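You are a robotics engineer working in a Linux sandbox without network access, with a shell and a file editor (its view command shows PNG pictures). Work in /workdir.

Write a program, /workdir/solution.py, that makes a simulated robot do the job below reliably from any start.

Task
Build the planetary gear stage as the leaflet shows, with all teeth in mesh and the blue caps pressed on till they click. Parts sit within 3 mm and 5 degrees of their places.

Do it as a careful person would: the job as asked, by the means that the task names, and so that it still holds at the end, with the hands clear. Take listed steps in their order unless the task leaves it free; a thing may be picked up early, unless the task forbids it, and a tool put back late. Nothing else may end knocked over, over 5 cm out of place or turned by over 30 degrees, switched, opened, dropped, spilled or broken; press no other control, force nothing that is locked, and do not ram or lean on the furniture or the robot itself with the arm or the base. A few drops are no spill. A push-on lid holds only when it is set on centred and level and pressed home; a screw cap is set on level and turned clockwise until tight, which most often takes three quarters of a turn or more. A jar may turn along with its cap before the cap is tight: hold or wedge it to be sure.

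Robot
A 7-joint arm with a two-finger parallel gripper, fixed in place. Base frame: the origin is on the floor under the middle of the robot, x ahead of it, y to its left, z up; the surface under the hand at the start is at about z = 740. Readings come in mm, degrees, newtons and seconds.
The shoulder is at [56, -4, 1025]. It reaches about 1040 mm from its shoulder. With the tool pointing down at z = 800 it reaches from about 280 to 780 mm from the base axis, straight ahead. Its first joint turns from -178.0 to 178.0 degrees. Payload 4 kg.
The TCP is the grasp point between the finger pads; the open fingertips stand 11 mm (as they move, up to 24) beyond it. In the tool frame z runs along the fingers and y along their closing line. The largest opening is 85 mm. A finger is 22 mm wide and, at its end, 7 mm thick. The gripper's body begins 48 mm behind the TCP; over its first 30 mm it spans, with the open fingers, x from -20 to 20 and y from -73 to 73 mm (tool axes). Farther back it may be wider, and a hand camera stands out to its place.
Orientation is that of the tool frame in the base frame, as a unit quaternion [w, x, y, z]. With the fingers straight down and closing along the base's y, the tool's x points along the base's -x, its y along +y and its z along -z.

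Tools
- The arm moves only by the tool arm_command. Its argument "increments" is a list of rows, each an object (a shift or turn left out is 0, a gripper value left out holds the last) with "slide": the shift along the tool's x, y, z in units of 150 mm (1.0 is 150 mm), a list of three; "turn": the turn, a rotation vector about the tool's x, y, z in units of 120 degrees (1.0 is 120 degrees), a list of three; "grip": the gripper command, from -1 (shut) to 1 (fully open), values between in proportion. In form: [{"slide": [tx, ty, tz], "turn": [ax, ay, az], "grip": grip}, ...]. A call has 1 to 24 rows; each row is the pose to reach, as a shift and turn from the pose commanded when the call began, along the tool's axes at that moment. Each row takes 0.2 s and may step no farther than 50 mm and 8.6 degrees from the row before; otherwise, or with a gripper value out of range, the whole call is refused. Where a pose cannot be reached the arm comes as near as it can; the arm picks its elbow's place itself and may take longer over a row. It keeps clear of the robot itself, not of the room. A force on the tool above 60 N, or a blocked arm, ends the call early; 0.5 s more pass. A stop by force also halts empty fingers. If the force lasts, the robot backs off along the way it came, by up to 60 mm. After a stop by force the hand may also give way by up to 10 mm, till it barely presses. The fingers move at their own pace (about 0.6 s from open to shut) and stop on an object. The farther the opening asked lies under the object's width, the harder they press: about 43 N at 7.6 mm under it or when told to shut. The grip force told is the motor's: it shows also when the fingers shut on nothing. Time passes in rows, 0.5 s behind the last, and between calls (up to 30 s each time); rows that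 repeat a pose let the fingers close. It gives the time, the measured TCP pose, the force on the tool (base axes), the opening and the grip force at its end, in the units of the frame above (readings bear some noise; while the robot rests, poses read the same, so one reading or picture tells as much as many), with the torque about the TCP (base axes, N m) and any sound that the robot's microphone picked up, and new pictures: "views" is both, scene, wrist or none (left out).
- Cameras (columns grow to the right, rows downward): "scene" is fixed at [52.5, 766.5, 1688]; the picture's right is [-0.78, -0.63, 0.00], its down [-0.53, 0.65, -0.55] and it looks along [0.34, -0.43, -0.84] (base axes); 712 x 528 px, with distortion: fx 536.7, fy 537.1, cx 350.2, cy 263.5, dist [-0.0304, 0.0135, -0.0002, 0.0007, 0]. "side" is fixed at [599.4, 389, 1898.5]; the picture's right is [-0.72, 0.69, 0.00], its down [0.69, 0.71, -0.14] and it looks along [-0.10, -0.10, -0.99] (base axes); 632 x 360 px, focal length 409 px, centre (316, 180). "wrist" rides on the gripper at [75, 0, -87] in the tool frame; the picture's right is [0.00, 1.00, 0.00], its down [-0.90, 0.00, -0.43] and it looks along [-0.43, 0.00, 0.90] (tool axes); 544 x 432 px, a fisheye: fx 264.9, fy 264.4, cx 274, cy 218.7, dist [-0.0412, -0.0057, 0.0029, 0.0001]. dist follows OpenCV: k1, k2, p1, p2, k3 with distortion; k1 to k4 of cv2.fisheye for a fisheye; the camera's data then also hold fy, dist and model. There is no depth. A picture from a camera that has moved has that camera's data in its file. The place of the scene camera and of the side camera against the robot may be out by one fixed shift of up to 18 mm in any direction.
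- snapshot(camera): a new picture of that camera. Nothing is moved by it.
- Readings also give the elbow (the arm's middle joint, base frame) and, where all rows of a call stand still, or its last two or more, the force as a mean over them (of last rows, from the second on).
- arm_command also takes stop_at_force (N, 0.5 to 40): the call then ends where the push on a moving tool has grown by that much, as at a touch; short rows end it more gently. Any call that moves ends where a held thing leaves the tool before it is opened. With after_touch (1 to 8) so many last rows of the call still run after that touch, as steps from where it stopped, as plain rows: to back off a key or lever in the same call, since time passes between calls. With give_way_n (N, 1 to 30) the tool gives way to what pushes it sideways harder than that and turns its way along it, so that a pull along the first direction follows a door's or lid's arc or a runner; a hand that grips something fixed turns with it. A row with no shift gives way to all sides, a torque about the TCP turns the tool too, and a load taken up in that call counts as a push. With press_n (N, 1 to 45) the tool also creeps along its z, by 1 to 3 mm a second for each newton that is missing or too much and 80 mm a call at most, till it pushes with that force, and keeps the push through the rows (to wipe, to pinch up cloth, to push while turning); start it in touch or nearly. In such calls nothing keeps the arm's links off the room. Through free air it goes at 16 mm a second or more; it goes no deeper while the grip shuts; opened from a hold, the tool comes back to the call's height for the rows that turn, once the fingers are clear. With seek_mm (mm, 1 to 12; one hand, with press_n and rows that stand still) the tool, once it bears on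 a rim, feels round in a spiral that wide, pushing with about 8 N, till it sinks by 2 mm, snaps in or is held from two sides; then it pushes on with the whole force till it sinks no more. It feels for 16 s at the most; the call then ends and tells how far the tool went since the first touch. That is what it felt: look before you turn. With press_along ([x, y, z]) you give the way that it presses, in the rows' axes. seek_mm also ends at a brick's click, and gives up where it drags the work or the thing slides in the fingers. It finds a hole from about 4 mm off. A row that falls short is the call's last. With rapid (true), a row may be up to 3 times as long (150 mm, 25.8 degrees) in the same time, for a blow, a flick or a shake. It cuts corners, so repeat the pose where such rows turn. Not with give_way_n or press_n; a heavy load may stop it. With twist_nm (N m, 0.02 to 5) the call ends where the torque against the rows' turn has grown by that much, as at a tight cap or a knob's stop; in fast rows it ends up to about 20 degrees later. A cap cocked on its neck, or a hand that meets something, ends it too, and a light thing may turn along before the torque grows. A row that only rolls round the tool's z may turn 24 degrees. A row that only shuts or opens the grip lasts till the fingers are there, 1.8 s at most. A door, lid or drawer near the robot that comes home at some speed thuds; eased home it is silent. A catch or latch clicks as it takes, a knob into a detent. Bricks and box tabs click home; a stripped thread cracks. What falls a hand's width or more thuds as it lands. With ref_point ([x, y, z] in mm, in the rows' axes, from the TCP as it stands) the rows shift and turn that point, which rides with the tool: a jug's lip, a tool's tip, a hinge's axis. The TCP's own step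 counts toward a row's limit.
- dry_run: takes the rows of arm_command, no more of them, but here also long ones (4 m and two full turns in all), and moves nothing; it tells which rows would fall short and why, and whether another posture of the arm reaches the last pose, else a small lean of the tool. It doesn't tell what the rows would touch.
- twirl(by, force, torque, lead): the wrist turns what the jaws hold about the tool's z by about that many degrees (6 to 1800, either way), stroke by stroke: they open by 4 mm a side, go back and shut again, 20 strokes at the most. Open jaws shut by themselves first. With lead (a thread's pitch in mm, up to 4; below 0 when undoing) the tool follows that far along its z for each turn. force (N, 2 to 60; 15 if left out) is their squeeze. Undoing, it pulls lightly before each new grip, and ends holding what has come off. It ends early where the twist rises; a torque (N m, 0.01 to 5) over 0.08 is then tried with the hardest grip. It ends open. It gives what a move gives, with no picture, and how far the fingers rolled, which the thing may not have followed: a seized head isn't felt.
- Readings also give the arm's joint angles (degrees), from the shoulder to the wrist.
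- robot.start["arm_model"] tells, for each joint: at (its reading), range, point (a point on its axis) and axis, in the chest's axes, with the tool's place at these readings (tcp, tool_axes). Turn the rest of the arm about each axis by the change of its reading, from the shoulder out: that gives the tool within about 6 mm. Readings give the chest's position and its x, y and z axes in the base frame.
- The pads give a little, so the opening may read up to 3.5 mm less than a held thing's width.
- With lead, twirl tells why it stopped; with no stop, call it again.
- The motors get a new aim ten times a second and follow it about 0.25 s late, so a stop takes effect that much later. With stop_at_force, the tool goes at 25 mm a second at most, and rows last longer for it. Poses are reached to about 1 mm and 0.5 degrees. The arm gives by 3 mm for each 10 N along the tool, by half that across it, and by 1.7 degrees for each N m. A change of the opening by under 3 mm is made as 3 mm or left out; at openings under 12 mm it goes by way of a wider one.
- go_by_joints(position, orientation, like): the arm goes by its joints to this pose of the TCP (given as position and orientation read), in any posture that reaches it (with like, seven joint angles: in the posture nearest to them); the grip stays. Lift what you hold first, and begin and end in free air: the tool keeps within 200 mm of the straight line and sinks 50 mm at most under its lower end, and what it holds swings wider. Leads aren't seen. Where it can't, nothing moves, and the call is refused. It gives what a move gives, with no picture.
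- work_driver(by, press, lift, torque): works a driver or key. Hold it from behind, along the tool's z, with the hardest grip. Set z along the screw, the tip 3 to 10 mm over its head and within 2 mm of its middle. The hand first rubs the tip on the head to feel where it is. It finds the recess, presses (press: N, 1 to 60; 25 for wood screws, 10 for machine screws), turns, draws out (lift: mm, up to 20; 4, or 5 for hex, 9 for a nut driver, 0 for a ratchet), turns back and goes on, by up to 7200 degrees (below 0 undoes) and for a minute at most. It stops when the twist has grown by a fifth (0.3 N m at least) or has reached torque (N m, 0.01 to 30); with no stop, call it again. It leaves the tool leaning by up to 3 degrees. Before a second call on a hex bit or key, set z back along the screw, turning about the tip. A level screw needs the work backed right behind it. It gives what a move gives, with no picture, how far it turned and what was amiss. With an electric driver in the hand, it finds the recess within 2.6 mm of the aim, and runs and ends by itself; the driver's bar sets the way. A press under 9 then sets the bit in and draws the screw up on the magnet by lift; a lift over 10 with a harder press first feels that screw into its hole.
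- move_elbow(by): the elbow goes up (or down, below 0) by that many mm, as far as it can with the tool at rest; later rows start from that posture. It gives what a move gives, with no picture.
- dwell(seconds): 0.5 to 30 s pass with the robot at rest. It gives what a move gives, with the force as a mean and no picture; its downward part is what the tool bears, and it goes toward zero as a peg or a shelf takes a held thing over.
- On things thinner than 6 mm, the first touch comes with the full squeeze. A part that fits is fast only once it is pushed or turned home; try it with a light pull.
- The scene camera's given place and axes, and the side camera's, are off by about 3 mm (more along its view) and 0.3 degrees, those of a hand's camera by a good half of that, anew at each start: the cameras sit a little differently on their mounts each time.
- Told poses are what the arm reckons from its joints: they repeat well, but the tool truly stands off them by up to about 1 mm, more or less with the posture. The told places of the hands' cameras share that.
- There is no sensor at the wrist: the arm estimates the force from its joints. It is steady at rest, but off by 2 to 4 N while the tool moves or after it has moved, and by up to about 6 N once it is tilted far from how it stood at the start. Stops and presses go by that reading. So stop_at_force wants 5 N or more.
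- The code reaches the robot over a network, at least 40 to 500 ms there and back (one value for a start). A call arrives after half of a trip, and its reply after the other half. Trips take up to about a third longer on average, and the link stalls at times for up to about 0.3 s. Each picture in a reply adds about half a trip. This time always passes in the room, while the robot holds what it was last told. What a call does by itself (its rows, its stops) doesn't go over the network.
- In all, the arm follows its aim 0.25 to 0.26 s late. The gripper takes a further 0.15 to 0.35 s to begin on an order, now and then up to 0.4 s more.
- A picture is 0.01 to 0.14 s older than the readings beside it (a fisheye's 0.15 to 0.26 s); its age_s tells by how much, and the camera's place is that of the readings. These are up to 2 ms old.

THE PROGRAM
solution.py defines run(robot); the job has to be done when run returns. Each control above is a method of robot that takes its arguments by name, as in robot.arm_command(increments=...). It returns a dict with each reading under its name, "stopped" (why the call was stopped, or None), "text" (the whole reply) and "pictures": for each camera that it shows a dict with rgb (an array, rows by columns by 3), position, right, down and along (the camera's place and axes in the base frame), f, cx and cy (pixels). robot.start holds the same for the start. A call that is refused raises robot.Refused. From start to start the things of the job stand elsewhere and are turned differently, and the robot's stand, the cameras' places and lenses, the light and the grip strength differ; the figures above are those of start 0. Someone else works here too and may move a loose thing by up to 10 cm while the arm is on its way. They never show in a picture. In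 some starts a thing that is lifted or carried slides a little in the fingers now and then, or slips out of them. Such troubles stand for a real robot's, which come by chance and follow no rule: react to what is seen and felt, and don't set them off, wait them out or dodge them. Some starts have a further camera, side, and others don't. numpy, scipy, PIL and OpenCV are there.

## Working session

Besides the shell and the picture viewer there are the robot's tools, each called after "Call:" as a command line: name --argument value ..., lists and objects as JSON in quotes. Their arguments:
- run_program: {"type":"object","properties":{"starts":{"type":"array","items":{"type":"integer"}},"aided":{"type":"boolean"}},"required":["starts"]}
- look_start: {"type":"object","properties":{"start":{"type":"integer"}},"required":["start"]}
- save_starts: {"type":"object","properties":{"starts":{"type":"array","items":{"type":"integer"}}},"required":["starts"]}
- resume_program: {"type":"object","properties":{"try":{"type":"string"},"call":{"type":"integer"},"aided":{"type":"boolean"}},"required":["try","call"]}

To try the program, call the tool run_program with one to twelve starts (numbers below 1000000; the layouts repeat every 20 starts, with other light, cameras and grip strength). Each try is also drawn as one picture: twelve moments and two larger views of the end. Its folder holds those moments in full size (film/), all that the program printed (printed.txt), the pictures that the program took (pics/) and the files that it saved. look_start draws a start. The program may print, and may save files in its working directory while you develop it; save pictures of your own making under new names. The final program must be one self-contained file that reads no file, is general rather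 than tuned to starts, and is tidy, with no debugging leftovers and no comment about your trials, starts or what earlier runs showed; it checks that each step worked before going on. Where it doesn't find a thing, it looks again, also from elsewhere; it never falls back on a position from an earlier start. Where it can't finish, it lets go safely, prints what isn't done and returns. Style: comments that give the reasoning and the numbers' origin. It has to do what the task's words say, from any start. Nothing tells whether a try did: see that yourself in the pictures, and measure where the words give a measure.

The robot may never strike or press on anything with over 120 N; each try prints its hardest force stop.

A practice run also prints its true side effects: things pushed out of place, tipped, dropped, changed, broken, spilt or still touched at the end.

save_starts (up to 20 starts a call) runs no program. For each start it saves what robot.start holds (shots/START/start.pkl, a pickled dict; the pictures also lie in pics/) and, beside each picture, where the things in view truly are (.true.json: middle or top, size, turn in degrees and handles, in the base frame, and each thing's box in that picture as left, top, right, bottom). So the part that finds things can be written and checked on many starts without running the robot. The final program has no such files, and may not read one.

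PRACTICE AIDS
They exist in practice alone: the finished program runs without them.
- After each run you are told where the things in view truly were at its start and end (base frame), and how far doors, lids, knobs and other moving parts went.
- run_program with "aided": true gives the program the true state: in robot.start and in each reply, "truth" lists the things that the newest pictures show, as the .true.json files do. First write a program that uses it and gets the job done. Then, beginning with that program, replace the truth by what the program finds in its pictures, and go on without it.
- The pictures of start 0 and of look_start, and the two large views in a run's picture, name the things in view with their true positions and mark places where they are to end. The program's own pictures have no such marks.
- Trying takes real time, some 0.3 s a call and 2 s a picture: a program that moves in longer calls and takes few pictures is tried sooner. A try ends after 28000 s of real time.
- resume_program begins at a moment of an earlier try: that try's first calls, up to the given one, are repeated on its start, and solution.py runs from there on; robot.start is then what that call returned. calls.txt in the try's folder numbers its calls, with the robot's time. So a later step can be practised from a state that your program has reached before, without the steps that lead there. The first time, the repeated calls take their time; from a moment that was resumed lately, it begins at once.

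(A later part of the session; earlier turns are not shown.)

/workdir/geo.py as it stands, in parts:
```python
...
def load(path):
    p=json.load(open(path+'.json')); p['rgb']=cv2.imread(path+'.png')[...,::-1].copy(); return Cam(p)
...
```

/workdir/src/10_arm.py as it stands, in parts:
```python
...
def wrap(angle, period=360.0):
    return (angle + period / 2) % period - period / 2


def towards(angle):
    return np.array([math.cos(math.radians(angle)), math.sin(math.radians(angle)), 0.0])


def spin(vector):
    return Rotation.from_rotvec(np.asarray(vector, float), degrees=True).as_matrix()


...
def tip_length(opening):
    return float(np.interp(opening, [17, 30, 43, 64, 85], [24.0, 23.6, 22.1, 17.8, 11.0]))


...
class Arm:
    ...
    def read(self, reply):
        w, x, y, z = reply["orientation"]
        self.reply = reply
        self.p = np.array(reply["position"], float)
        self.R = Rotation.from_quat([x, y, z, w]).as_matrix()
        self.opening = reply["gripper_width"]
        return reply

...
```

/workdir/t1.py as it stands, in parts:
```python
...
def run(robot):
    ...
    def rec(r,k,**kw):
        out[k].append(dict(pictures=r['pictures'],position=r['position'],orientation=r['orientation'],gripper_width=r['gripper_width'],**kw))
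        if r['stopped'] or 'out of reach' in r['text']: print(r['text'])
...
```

View /workdir/v/a.png

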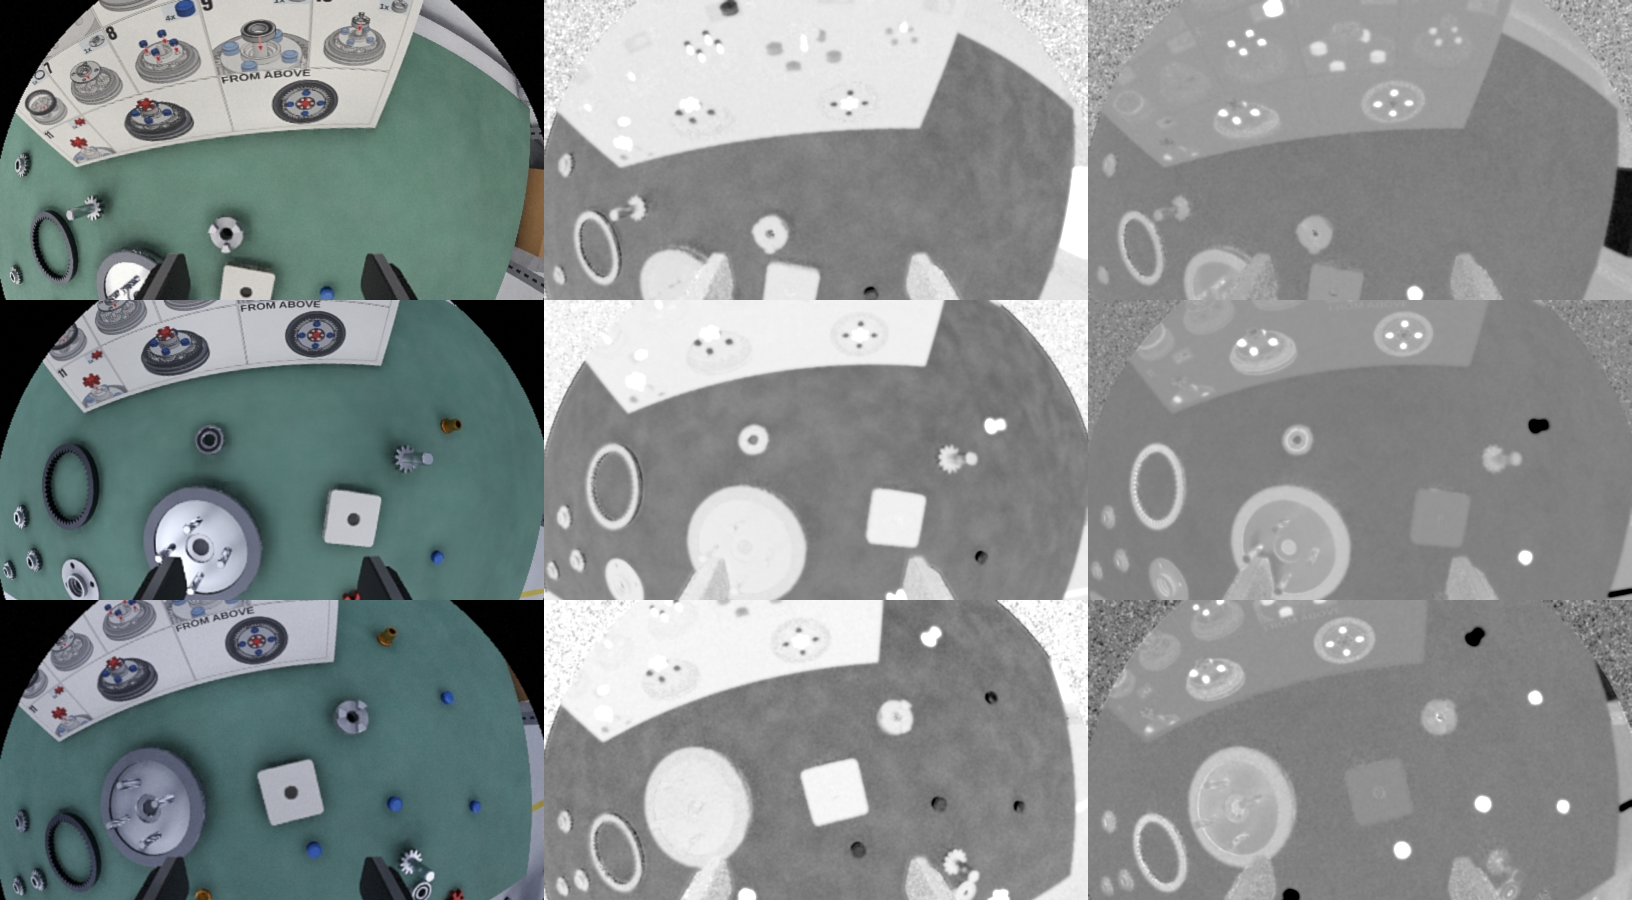

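View /workdir/v/b.png

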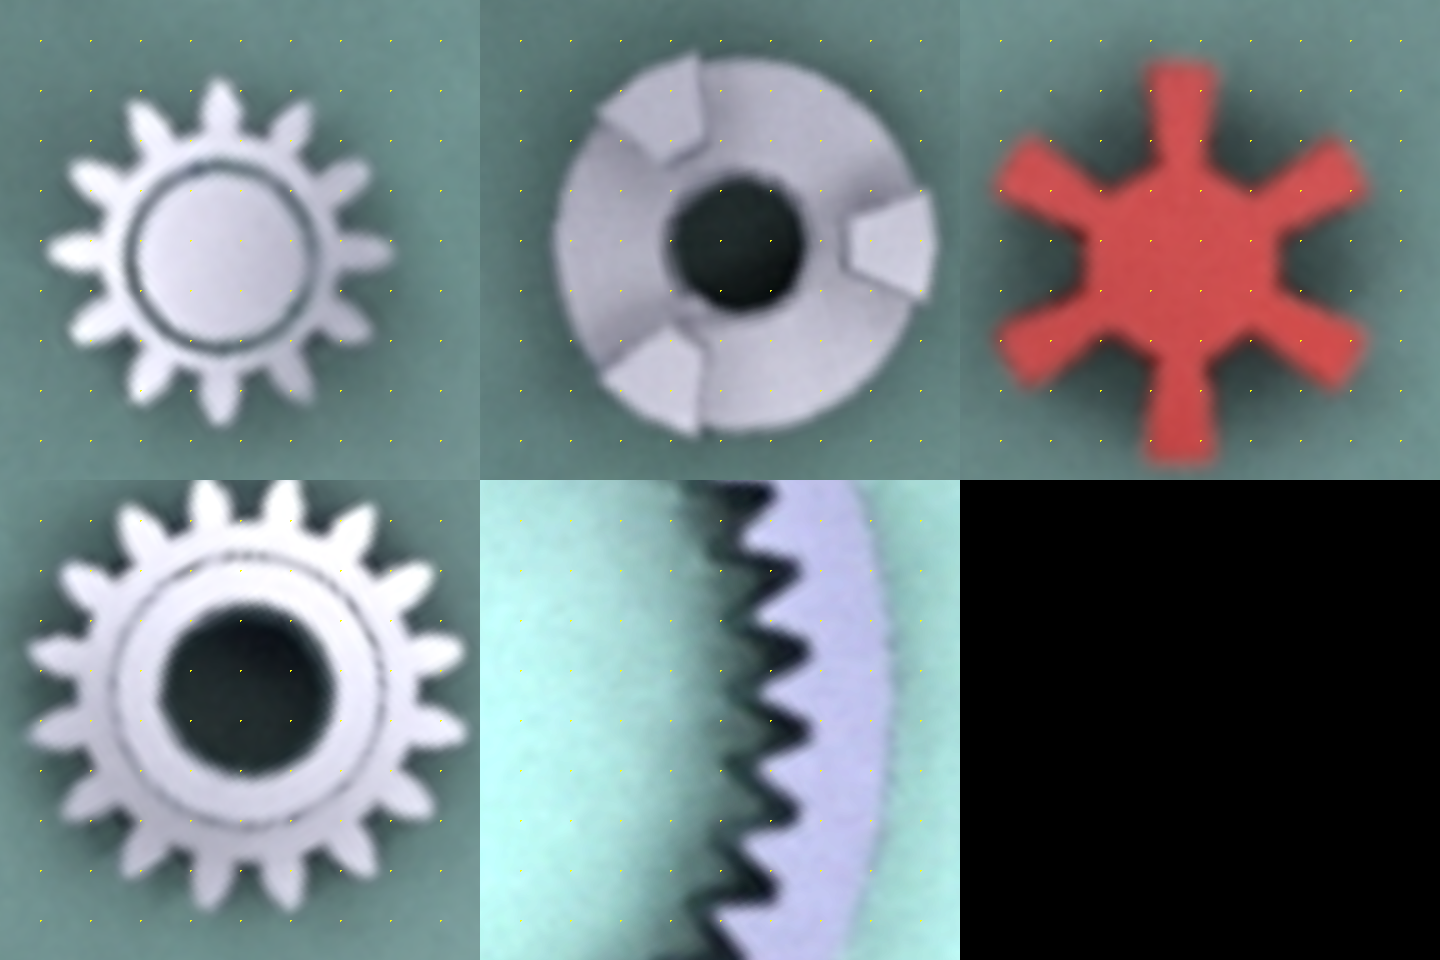

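```bash
cd /workdir; cat > src/20_shapes.py <<'EOF'


class Pose:
    """Place and axes of a thing; a part's origin is the middle of its underside."""

    def __init__(self, p, R=None):
        self.p = np.array(p, float)
        self.R = np.eye(3) if R is None else R

    def __matmul__(self, other):
        return Pose(self.p + self.R @ other.p, self.R @ other.R)

    def inverse(self):
        return Pose(-self.R.T @ self.p, self.R.T)

    def place(self, points):
        return points @ self.R.T + self.p

    def local(self, points):
        return (points - self.p) @ self.R

    @property
    def yaw(self):
        return math.degrees(math.atan2(self.R[1, 0], self.R[0, 0]))

    @property
    def tilt(self):
        return math.degrees(math.acos(np.clip(self.R[2, 2], -1, 1)))


def upright(p, yaw=0.0):
    return Pose(p, spin([0, 0, yaw]))


def circle(radius, centre=(0, 0)):
    a = np.linspace(0, 2 * math.pi, 180, endpoint=False)
    return np.stack([np.cos(a), np.sin(a)], 1) * radius + centre[:2]


def toothed(count, flank):
    """Outline with a tooth on the x axis; flank lists (radius, half width) from root to tip."""
    side = [(r, math.degrees(math.asin(w / r))) for r, w in flank]
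    tooth = [(r, -a) for r, a in side] + side[::-1]
    return np.array([r * towards(a + 360 * k / count)[:2] for k in range(count) for r, a in tooth])


def sector(inner, outer, middle, half):
    arc = np.linspace(-half, half, 5)
    return np.array([outer * towards(middle + a)[:2] for a in arc]
                    + [inner * towards(middle - a)[:2] for a in arc])


def resample(outline, spacing):
    """Evenly spaced points of a closed outline and the outline's direction at each."""
    closed = np.vstack([outline, outline[:1]])
    length = np.r_[0, np.cumsum(np.linalg.norm(np.diff(closed, axis=0), axis=1))]
    at = np.linspace(0, length[-1], max(24, round(length[-1] / spacing)), endpoint=False)
    point = lambda s: np.stack([np.interp(s % length[-1], length, closed[:, k]) for k in (0, 1)], 1)
    along = point(at + 0.4) - point(at - 0.4)
    return point(at), along / np.linalg.norm(along, axis=1, keepdims=True)


class Step:
    """An outline (anticlockwise) inside which the part is `height` tall.

    sign: +1 if the inside looks brighter than the outside in the part's colour channel, -1 if
    darker, 0 if that changes with the light.  chamfer: how far under the higher face the visible
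    edge lies.  wall: (centre, radius) of a round wall whose sides show as edges too, and
    foot: whether its lower edge does.
    """

    def __init__(self, outline, height, sign=0, chamfer=0.3, weight=1.0, wall=None, foot=False, channel=None):
        self.outline, self.height, self.sign, self.chamfer = outline, height, sign, chamfer
        self.weight, self.wall, self.foot, self.channel = weight, wall, foot, channel


def post(radius, height, centre=(0.0, 0.0), **options):
    return Step(circle(radius, centre), height, wall=(np.array(centre[:2], float), radius), **options)


class Shape:
    """A part as stacked outlines: a height map for what it hides, and its edges for fitting."""
    CELL = 0.25

    def __init__(self, colour, period, steps):
        self.colour, self.period = colour, period
        self.radius = max(np.linalg.norm(s.outline, axis=1).max() for s in steps)
        self.height = max(s.height for s in steps)
        self.half = int(self.radius / self.CELL) + 4
        self.map = np.zeros((2 * self.half + 1,) * 2, np.float32)
        self.walls, edges = [], []
        for s in steps:
            points, along = resample(s.outline, max(1.0, self.radius / 45))
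            around = float(np.median(self.top(points + 0.6 * np.stack([along[:, 1], -along[:, 0]], 1))))
            cv2.fillPoly(self.map, [np.round((s.outline / self.CELL + self.half) * 16).astype(np.int32)],
                         float(s.height), shift=4)
            traits = [s.sign, s.weight, CHANNELS.index(s.channel or colour)]
            for z in [max(around, s.height) - s.chamfer] + [around + 0.3] * s.foot:
                edges.append(np.column_stack([points, np.full(len(points), z), along, np.zeros(len(points)),
                                              np.tile(traits, (len(points), 1))]))
            if s.wall:
                self.walls.append((*s.wall, around + 1.5, s.height - s.chamfer - 1.0, traits))
        self.rims = np.vstack(edges)
        # Shrunk a little, so that no edge counts as hidden by the very wall that it lies on.
        self.map = cv2.erode(self.map, cv2.getStructuringElement(cv2.MORPH_ELLIPSE, (5, 5)))

    def top(self, points):
        cells = np.clip(np.rint(points[..., :2] / self.CELL).astype(int) + self.half, 0, 2 * self.half)
        return self.map[cells[..., 1], cells[..., 0]]

    def hides(self, points, eye):
        """Which of the points (part's frame) this part hides from an eye above it."""
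        rise = np.arange(0.7, self.height + 1, 1.5)
        z = np.maximum(points[:, 2:], 0) + rise
        along = (z - points[:, 2:]) / np.maximum(eye[2] - points[:, 2:], 1e-6)
        return (self.top(points[:, None] + along[..., None] * (eye - points)[:, None]) > z).any(1)

    def edges(self, eye):
        """Rows of (point, direction, sign, weight, channel) that show from this eye (part's frame)."""
        rows = [self.rims]
        for centre, radius, low, high, traits in self.walls:
            away = eye[:2] - centre
            distance = np.linalg.norm(away)
            if distance < 3 * radius:
                continue
            z = np.arange(low, high, 1.5)
            for side in (1, -1):
                angle = math.degrees(math.atan2(away[1], away[0]) + side * math.acos(radius / distance))
                row = [*(centre + radius * towards(angle)[:2]), 0, 0, 0, side, *traits]
                rows.append(np.tile(row, (len(z), 1)) + np.outer(z, np.eye(9)[2]))
        rows = np.vstack(rows)
        return rows[~self.hides(rows[:, :3], eye)]


# Weights of red, green and blue, each divided by the mat's own, that set a material off from the mat.
CHANNEL_WEIGHTS = {"steel": (0.7, -0.3, 0.3), "dark": (1.5, -3.0, 1.5), "bronze": (1.0, -0.3, -0.5),
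                   "blue": (-0.2, -0.8, 1.0), "red": (0.8, -0.6, 0.0)}
CHANNELS = list(CHANNEL_WEIGHTS)

PIN_CIRCLE = 35.0
PIN_ANGLES = (0, 90, 180, 270)
SHAPES = {
    "carrier": Shape("steel", 90, [
        Step(circle(75), 24, +1, channel="dark"), Step(circle(59), 18), Step(circle(18), 13, weight=0.3),
        Step(circle(10.7), 8, -1),
        *[post(5, 66, PIN_CIRCLE * towards(a), chamfer=1.2) for a in PIN_ANGLES]]),
    "bearing": Shape("steel", 0, [
        Step(circle(17.5), 11, +1, weight=0.5), Step(circle(14.9), 10.8, -1, chamfer=0.1),
        Step(circle(10.4), 11, +1, chamfer=0.1), Step(circle(7.7), 0, -1, weight=0.5)]),
    "sun": Shape("steel", 30, [
        Step(toothed(12, [(11.9, 1.55), (14, 1.85), (15.2, 1.65), (17.1, 0.5)]), 25, +1),
        Step(circle(7.4), 75, chamfer=1.0)]),
    "bush": Shape("bronze", 0, [
        post(11, 6, sign=+1, foot=True, weight=0.5), post(8, 31, sign=+1, chamfer=0.8, weight=0.5),
        Step(circle(5.2), 0, -1)]),
    "planet": Shape("steel", 22.5, [
        Step(toothed(16, [(16.9, 1.8), (18.8, 1.9), (20.2, 1.65), (22.1, 0.55)]), 14, +1),
        Step(circle(13), 24, weight=0.3), Step(circle(8.2), 0, -1)]),
    "ring": Shape("dark", 360 / 44, [
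        Step(circle(66), 16, +1),
        Step(toothed(44, [(52.8, 3.05), (55.2, 2.1), (58, 0.7)]), 0, -1)]),
    "plate": Shape("steel", 90, [
        Step(circle(46), 5, +1), Step(circle(22), 18, +1, weight=0.4), Step(circle(17.8), 12, -1, weight=0.6),
        Step(circle(13.5), 5, weight=0.1), Step(circle(9), 0, -1, weight=0.5),
        *[Step(circle(5.4, PIN_CIRCLE * towards(a)), 0, -1) for a in PIN_ANGLES]]),
    "cap": Shape("blue", 0, [post(9, 12, sign=+1, foot=True), Step(circle(6), 14, weight=0.2, chamfer=0.0)]),
    "hub": Shape("steel", 120, [
        post(20, 18, sign=+1), Step(circle(7.6), 0, -1),
        *[Step(sector(10.3, 19.9, a, 16), 29, +1, weight=0.7) for a in (0, 120, 240)]]),
    "star": Shape("red", 60, [Step(toothed(6, [(9.7, 2.0), (20.1, 3.8)]), 13, +1, chamfer=0.1)]),
}
EOF
cat > src/30_view.py <<'EOF'


def hand_boxes(opening, margin):
    """The fingers and their linkage as (low corner, high corner) in the tool frame."""
    half, tip = opening / 2, tip_length(opening)
    boxes = [((-11, half, tip - 38), (11, half + 8, tip)), ((-11, -half - 8, tip - 38), (11, -half, tip)),
             ((-20, -80, -120), (20, 80, tip - 37))]
    return [(np.array(low) - margin, np.array(high) + margin) for low, high in boxes]


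class View:
    """One picture of the wrist camera, with the camera's and the hand's pose at that moment."""

    def __init__(self, picture, tool, opening, mount):
        axes = np.array([picture["right"], picture["down"], picture["along"]], float).T
        self.told = Pose(picture["position"], Rotation.from_matrix(axes).as_matrix())
        self.camera = self.told @ mount
        self.tool, self.opening = tool, opening
        self.focus = np.array([picture["f"], picture["fy"]])
        self.middle = np.array([picture["cx"], picture["cy"]])
        self.lens = np.array(picture["dist"], float)
        self.rgb = np.asarray(picture["rgb"], np.float32)
        self.size = np.array(self.rgb.shape[1::-1])
        smooth = cv2.GaussianBlur(self.rgb, (0, 0), 0.9) + 8
        red, blue = np.log(smooth[..., 0] / smooth[..., 1]), np.log(smooth[..., 2] / smooth[..., 1])
        # The green mat is the grey card: colours are taken relative to it, which removes the cast.
        mat = (red < -0.12) & (blue < 0.12) & (red + blue < -0.18) & (smooth[..., 1] > 50)
        if mat.sum() < 500:
            mat = smooth[..., 1] > 20
        self.red, self.blue = red - np.median(red[mat]), blue - np.median(blue[mat])
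        self.balanced = self.rgb / np.median(self.rgb[mat], axis=0)
        self.slopes = {}

    def bend(self, angle):
        return angle * (1 + angle ** 2 * np.polyval(self.lens[::-1], angle ** 2))

    def project(self, points):
        local = self.camera.local(points)
        off = np.maximum(np.hypot(local[..., 0], local[..., 1]), 1e-9)
        angle = np.minimum(np.arctan2(off, local[..., 2]), 1.5)
        return local[..., :2] * (self.bend(angle) / off)[..., None] * self.focus + self.middle

    def rays(self, pixels):
        flat = (pixels - self.middle) / self.focus
        off = np.maximum(np.linalg.norm(flat, axis=-1), 1e-9)
        angle = np.interp(off, self.bend(np.linspace(0, 1.5, 600)), np.linspace(0, 1.5, 600))
        local = np.concatenate([flat * (np.sin(angle) / off)[..., None], np.cos(angle)[..., None]], -1)
        return local @ self.camera.R.T

    def on_level(self, pixels, z):
        rays = self.rays(pixels)
        return self.camera.p + rays * ((z - self.camera.p[2]) / np.minimum(rays[..., 2:], -1e-3))

    def shows(self, points, margin=1.0):
        """Which points lie in the fisheye's round picture and not behind the hand."""
        pixels = self.project(points)
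        seen = ((pixels > 3) & (pixels < self.size - 4)).all(-1)
        seen &= np.linalg.norm(pixels - self.size / 2, axis=-1) < self.size[0] / 2 - 6
        eye = self.tool.local(self.camera.p)
        way = self.tool.local(points) - eye + 1e-9
        for low, high in hand_boxes(self.opening, margin):
            a, b = (low - eye) / way, (high - eye) / way
            enter, leave = np.minimum(a, b).max(-1), np.maximum(a, b).min(-1)
            seen &= ~((enter < leave) & (enter < 1) & (leave > 0))
        return seen

    def slope(self, channel, blur):
        """Gradient of a colour channel, scaled so that a clear edge gives about 1 at any blur."""
        if (channel, blur) not in self.slopes:
            image = self.balanced @ np.float32(CHANNEL_WEIGHTS[CHANNELS[channel]])
            image = cv2.GaussianBlur(image, (0, 0), blur) * (math.hypot(blur, 1.0) / 0.08)
            self.slopes[channel, blur] = np.dstack(np.gradient(image)[::-1])
        return self.slopes[channel, blur]

    def slope_at(self, pixels, channels, blur):
        """Gradients at pixels of shape (edges, samples, 2), each edge in its own channel."""
        out = np.zeros(pixels.shape, np.float32)
        for channel in np.unique(channels):
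            pick = channels == channel
            out[pick] = cv2.remap(self.slope(int(channel), blur), pixels[pick].astype(np.float32), None,
                                  cv2.INTER_LINEAR)
        return out


class Outline:
    """The edges of a part at a pose, as far as one view shows them."""

    def __init__(self, view, shape, pose, others=(), only=None):
        rows = shape.edges(pose.local(view.camera.p))
        if only:
            rows = rows[only(rows[:, :3])]
        points = pose.place(rows[:, :3])
        seen = view.shows(points)
        for other, at in others:
            seen &= ~other.hides(at.local(points), at.local(view.camera.p))
        self.view, self.share = view, seen.mean() if len(rows) else 0.0
        self.points, along = points[seen], rows[seen, 3:6] @ pose.R.T
        self.sign, self.weight, self.channel = rows[seen, 6:].T
        self.pixels = view.project(self.points)
        along = view.project(self.points + 0.1 * along) - self.pixels
        along /= np.maximum(np.linalg.norm(along, axis=1, keepdims=True), 1e-9)
        # Seen from above, the inside of an anticlockwise outline is on this side in the picture.
        self.inward = np.stack([along[:, 1], -along[:, 0]], 1)
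        self.per_mm = np.stack([(view.project(self.points + 0.1 * e) - self.pixels) * 10 for e in np.eye(3)], -1)

    def strength(self, offsets, blur):
        """How much each edge shows when moved by offsets (edges, samples, 2): below 0 speaks against it."""
        slope = self.view.slope_at(self.pixels[:, None] + offsets, self.channel, blur)
        across = (slope * self.inward[:, None]).sum(-1)
        aside = np.abs(slope[..., 0] * self.inward[:, 1:] - slope[..., 1] * self.inward[:, :1])
        return np.where(self.sign[:, None] == 0, np.abs(across), across * self.sign[:, None]), aside

    def agreement(self, shifts, blur):
        """Mean edge support, -1 to 1, for each of these shifts of the part (mm, base axes)."""
        if len(self.points) < 12:
            return np.full(len(shifts), -1.0)
        across, aside = self.strength(np.einsum("nij,sj->nsi", self.per_mm, shifts), blur)
        return self.weight @ np.tanh(across - 0.5 * aside * (across > 0)) / self.weight.sum()

    def misfit(self, window):
        """Distance in pixels from each edge to the picture's edge near it, and how far to trust that."""
        steps = np.arange(-window - 0.5, window + 0.51, 0.25)
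        across, _ = self.strength(self.inward[:, None] * steps[:, None], 0.7)
        peak = (across[:, 1:-1] >= across[:, :-2]) & (across[:, 1:-1] > across[:, 2:])
        best = (np.where(peak, across[:, 1:-1], 0) * np.exp(-0.5 * (steps[1:-1] / window) ** 2)).argmax(1) + 1
        row = np.arange(len(best))
        height = across[row, best] * peak[row, best - 1]
        # The middle of the slope's hump is steadier than its highest sample.
        hump = np.maximum(across - 0.7 * height[:, None], 0) * (np.abs(steps - steps[best, None]) < 1.1)
        return hump @ steps / np.maximum(hump.sum(1), 1e-6), np.clip(1.5 * height - 0.3, 0, 1)


def search(view, shape, pose, reach, turn=180.0, others=(), only=None):
    """The best-supported pose within reach mm and turn degrees of this one, and its support."""
    step = max(np.linalg.norm(pose.p - view.camera.p) / view.focus[0], reach / 12)
    line = np.arange(-math.ceil(reach / step), math.ceil(reach / step) + 1) * step
    shifts = np.array([(x, y, 0.0) for x in line for y in line])
    turn = min(turn, shape.period / 2)
    count = math.ceil(math.radians(turn) * min(shape.radius, 45) / max(step, 0.7))
    best = (pose, -1.0)
    for angle in np.linspace(-turn, turn, 2 * count + 1):
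        turned = Pose(pose.p, pose.R @ spin([0, 0, angle]))
        support = Outline(view, shape, turned, others, only).agreement(shifts, 0.7)
        if support.max() > best[1]:
            best = (Pose(pose.p + shifts[support.argmax()], turned.R), float(support.max()))
    return best


def refine(views, shape, pose, doubt, others=(), only=None):
    """Least-squares fit of the part's edges, and the share of them that it explains.

    doubt: how far the given pose may be out in x, y, z (mm) and about x, y, z (degrees); 0 is fixed.
    """
    doubt = np.maximum(np.array(doubt, float), 1e-4)
    moved, found = np.zeros(6), 0.0
    for window in (2.5, 2.0, 1.5, 1.25, 1.0, 1.0):
        normal, pull = np.diag(doubt ** -2), -moved * doubt ** -2
        hits = total = 0.0
        for view in views:
            outline = Outline(view, shape, pose, others, only)
            if len(outline.points) < 12:
                continue
            gap, trust = outline.misfit(window)
            shift = np.einsum("ni,nij->nj", outline.inward, outline.per_mm)
            rows = np.hstack([shift, np.radians(np.cross(outline.points - pose.p, shift))])
            # Neighbouring samples share their errors, so each counts as good to a pixel only.
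            weight = outline.weight * trust / (1 + (2.5 * gap / window) ** 2)
            normal += rows.T @ (rows * weight[:, None])
            pull += rows.T @ (gap * weight)
            hits += outline.weight @ ((trust > 0.3) & (np.abs(gap) < 0.8))
            total += outline.weight.sum()
        change = np.linalg.solve(normal, pull)
        moved += change
        pose = Pose(pose.p + change[:3], spin(change[3:]) @ pose.R)
        found = hits / max(total, 1e-6)
    return pose, found
EOF
cat > dev.py <<'EOF'
import glob, pickle, json, sys, time
for f in sorted(glob.glob('/workdir/src/[0-8]*.py')):
    exec(compile(open(f).read(),f,'exec'))
np.set_printoptions(precision=2,suppress=True,linewidth=200)
NAMES={'planet carrier':'carrier','sealed bearing':'bearing','sun gear':'sun','bronze planet bush':'bush','planet gear':'planet','ring gear':'ring','carrier plate':'plate','coupling hub':'hub','red coupling star':'star'}
YAW0={'planet':11.25,'ring':180/44,'star':30}
def view_of(n,mount=None):
    w,x,y,z=n['orientation']
    return View(n['pictures']['wrist'],Pose(n['position'],Rotation.from_quat([x,y,z,w]).as_matrix()),n['gripper_width'],mount or Pose([0,0,0]))
def draw(v,items,centre=None,half=None,size=300,gain=1.2):
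    sh,pose=items[0][:2]
    X=pose.place(np.array([0,0,sh.height/2])) if centre is None else np.array(centre,float)
    half=half or max(sh.radius*1.25,sh.height*0.55); uv=v.project(X); s=half*265/np.linalg.norm(X-v.camera.p); k=2*s/size
    im=cv2.warpAffine(np.ascontiguousarray(v.rgb[...,::-1]),np.array([[k,0,uv[0]-s],[0,k,uv[1]-s]]),(size,size),flags=cv2.INTER_CUBIC|cv2.WARP_INVERSE_MAP)
    im=np.clip(im*gain,0,255).astype(np.uint8)
    for it in items:
        o=Outline(v,*it)
        if len(o.points)<2: continue
        gap,tr=o.misfit(1.0)
        for q,g,t in zip((o.pixels-(uv-s))/k,gap,tr):
            cv2.circle(im,(int(round(q[0]*8)),int(round(q[1]*8))),7,(0,255,0) if t>0.3 and abs(g)<0.8 else (0,0,255),-1,cv2.LINE_AA,3)
    return im
def sheet(name,ims,n):
    ims=list(ims); ims+=[ims[0]*0]*(-len(ims)%n)
    cv2.imwrite(name,np.vstack([np.hstack(ims[k:k+n]) for k in range(0,len(ims),n)]))
EOF
cat > n6.py <<'EOF'
from dev import *
ims=[]
for s in (0,1,2,5,6,7,13,15):
    D=pickle.load(open(f'data/s{s}.pkl','rb')); line=''
    for n in sorted(D['close'],key=lambda n:n['truth']['name']):
        t=n['truth']; k=NAMES[t['name']]; sh=SHAPES[k]; v=view_of(n); t0=time.time()
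        p0=upright([*t['centre'][:2],740],0)
        p,sc=search(v,sh,p0,5); p,q=refine([v],sh,p,[5,5,2,0,0,5])
        line+=f"\n  {k} {p.p-p0.p} {wrap(p.yaw-t['yaw']-YAW0.get(k,0),sh.period or 1e-9):.1f} sc {sc:.2f} q {q:.2f} {time.time()-t0:.2f}s"
        if s in(1,6,7): ims.append(draw(v,[(sh,p)],size=300))
    print(s,v.tool.local(v.camera.p),line if s in (0,1,13) else '')
sheet('v/a.png',ims,6)
EOF
python3 n6.py
```

```text
0 [ 76.24   0.23 -87.47] 
  bush [ 1.91 -0.07 -0.16] -0.0 sc 0.93 q 0.73 0.10s
  plate [ 0.94  1.59 -1.17] -0.4 sc 0.96 q 0.95 14.20s
  hub [ 2.65  0.23 -1.53] -0.1 sc 0.93 q 0.84 2.82s
  carrier [ 2.32 -0.56 -0.16] -0.2 sc 0.85 q 0.78 12.87s
  planet [2.5  0.25 0.26] 0.1 sc 0.91 q 0.86 0.75s
  star [ 1.87 -0.46 -0.42] -0.1 sc 0.97 q 0.94 1.36s
  ring [ 2.14  0.94 -1.4 ] -0.2 sc 0.90 q 0.97 1.21s
  bearing [ 1.33 -0.78 -3.73] -0.0 sc 0.96 q 0.94 0.12s
  sun [ 2.04 -0.06 -0.14] 0.4 sc 0.93 q 0.93 0.48s
1 [ 76.03   0.94 -87.55] 
  bush [ 2.18 -1.81 -0.14] 0.0 sc 0.92 q 0.67 0.12s
  plate [ 2.04 -0.68 -0.22] -0.4 sc 0.97 q 0.94 15.79s
  hub [ 6.27 -5.3  -0.02] -5.1 sc 0.02 q 0.00 2.28s
  carrier [ 2.3  -0.59  0.9 ] -0.2 sc 0.80 q 0.76 15.32s
  planet [ 1.74 -0.24  0.95] 0.1 sc 0.88 q 0.87 1.24s
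  star [ 2.29 -0.81  1.27] -0.5 sc 0.98 q 0.94 1.16s
  ring [ 2.37 -0.96 -0.96] -0.4 sc 0.85 q 0.98 1.21s
  bearing [ 2.21 -0.86 -3.61] 0.0 sc 0.89 q 0.79 0.10s
  sun [ 1.83 -1.15  0.91] 0.4 sc 0.84 q 0.87 0.48s
2 [ 75.78   0.13 -87.61] 
5 [ 75.51   1.45 -87.02] 
6 [ 73.82  -0.6  -87.19] 
7 [ 76.68  -0.38 -87.18] 
13 [ 74.26  -0.46 -87.55] 
  bush [-0.91  0.63  0.34] -0.0 sc 0.92 q 0.65 0.06s
  plate [-0.92  0.4   0.02] -0.3 sc 0.98 q 0.97 12.32s
  hub [-1.33  0.91 -0.65] 0.1 sc 0.92 q 0.83 2.36s
  carrier [-1.24  0.56  0.89] 0.5 sc 0.86 q 0.74 11.38s
  planet [-1.37  0.21  0.59] 0.1 sc 0.94 q 0.87 1.30s
  star [-0.32  0.13  0.07] -0.0 sc 0.98 q 0.94 1.31s
  ring [-1.17  0.26 -0.72] -0.0 sc 0.90 q 0.97 1.20s
  bearing [-0.64  0.56 -3.15] 0.0 sc 0.96 q 0.97 0.09s
  sun [-0.9   0.55  0.08] -0.2 sc 0.95 q 0.92 0.41s
15 [ 73.91   0.08 -87.66] 
```

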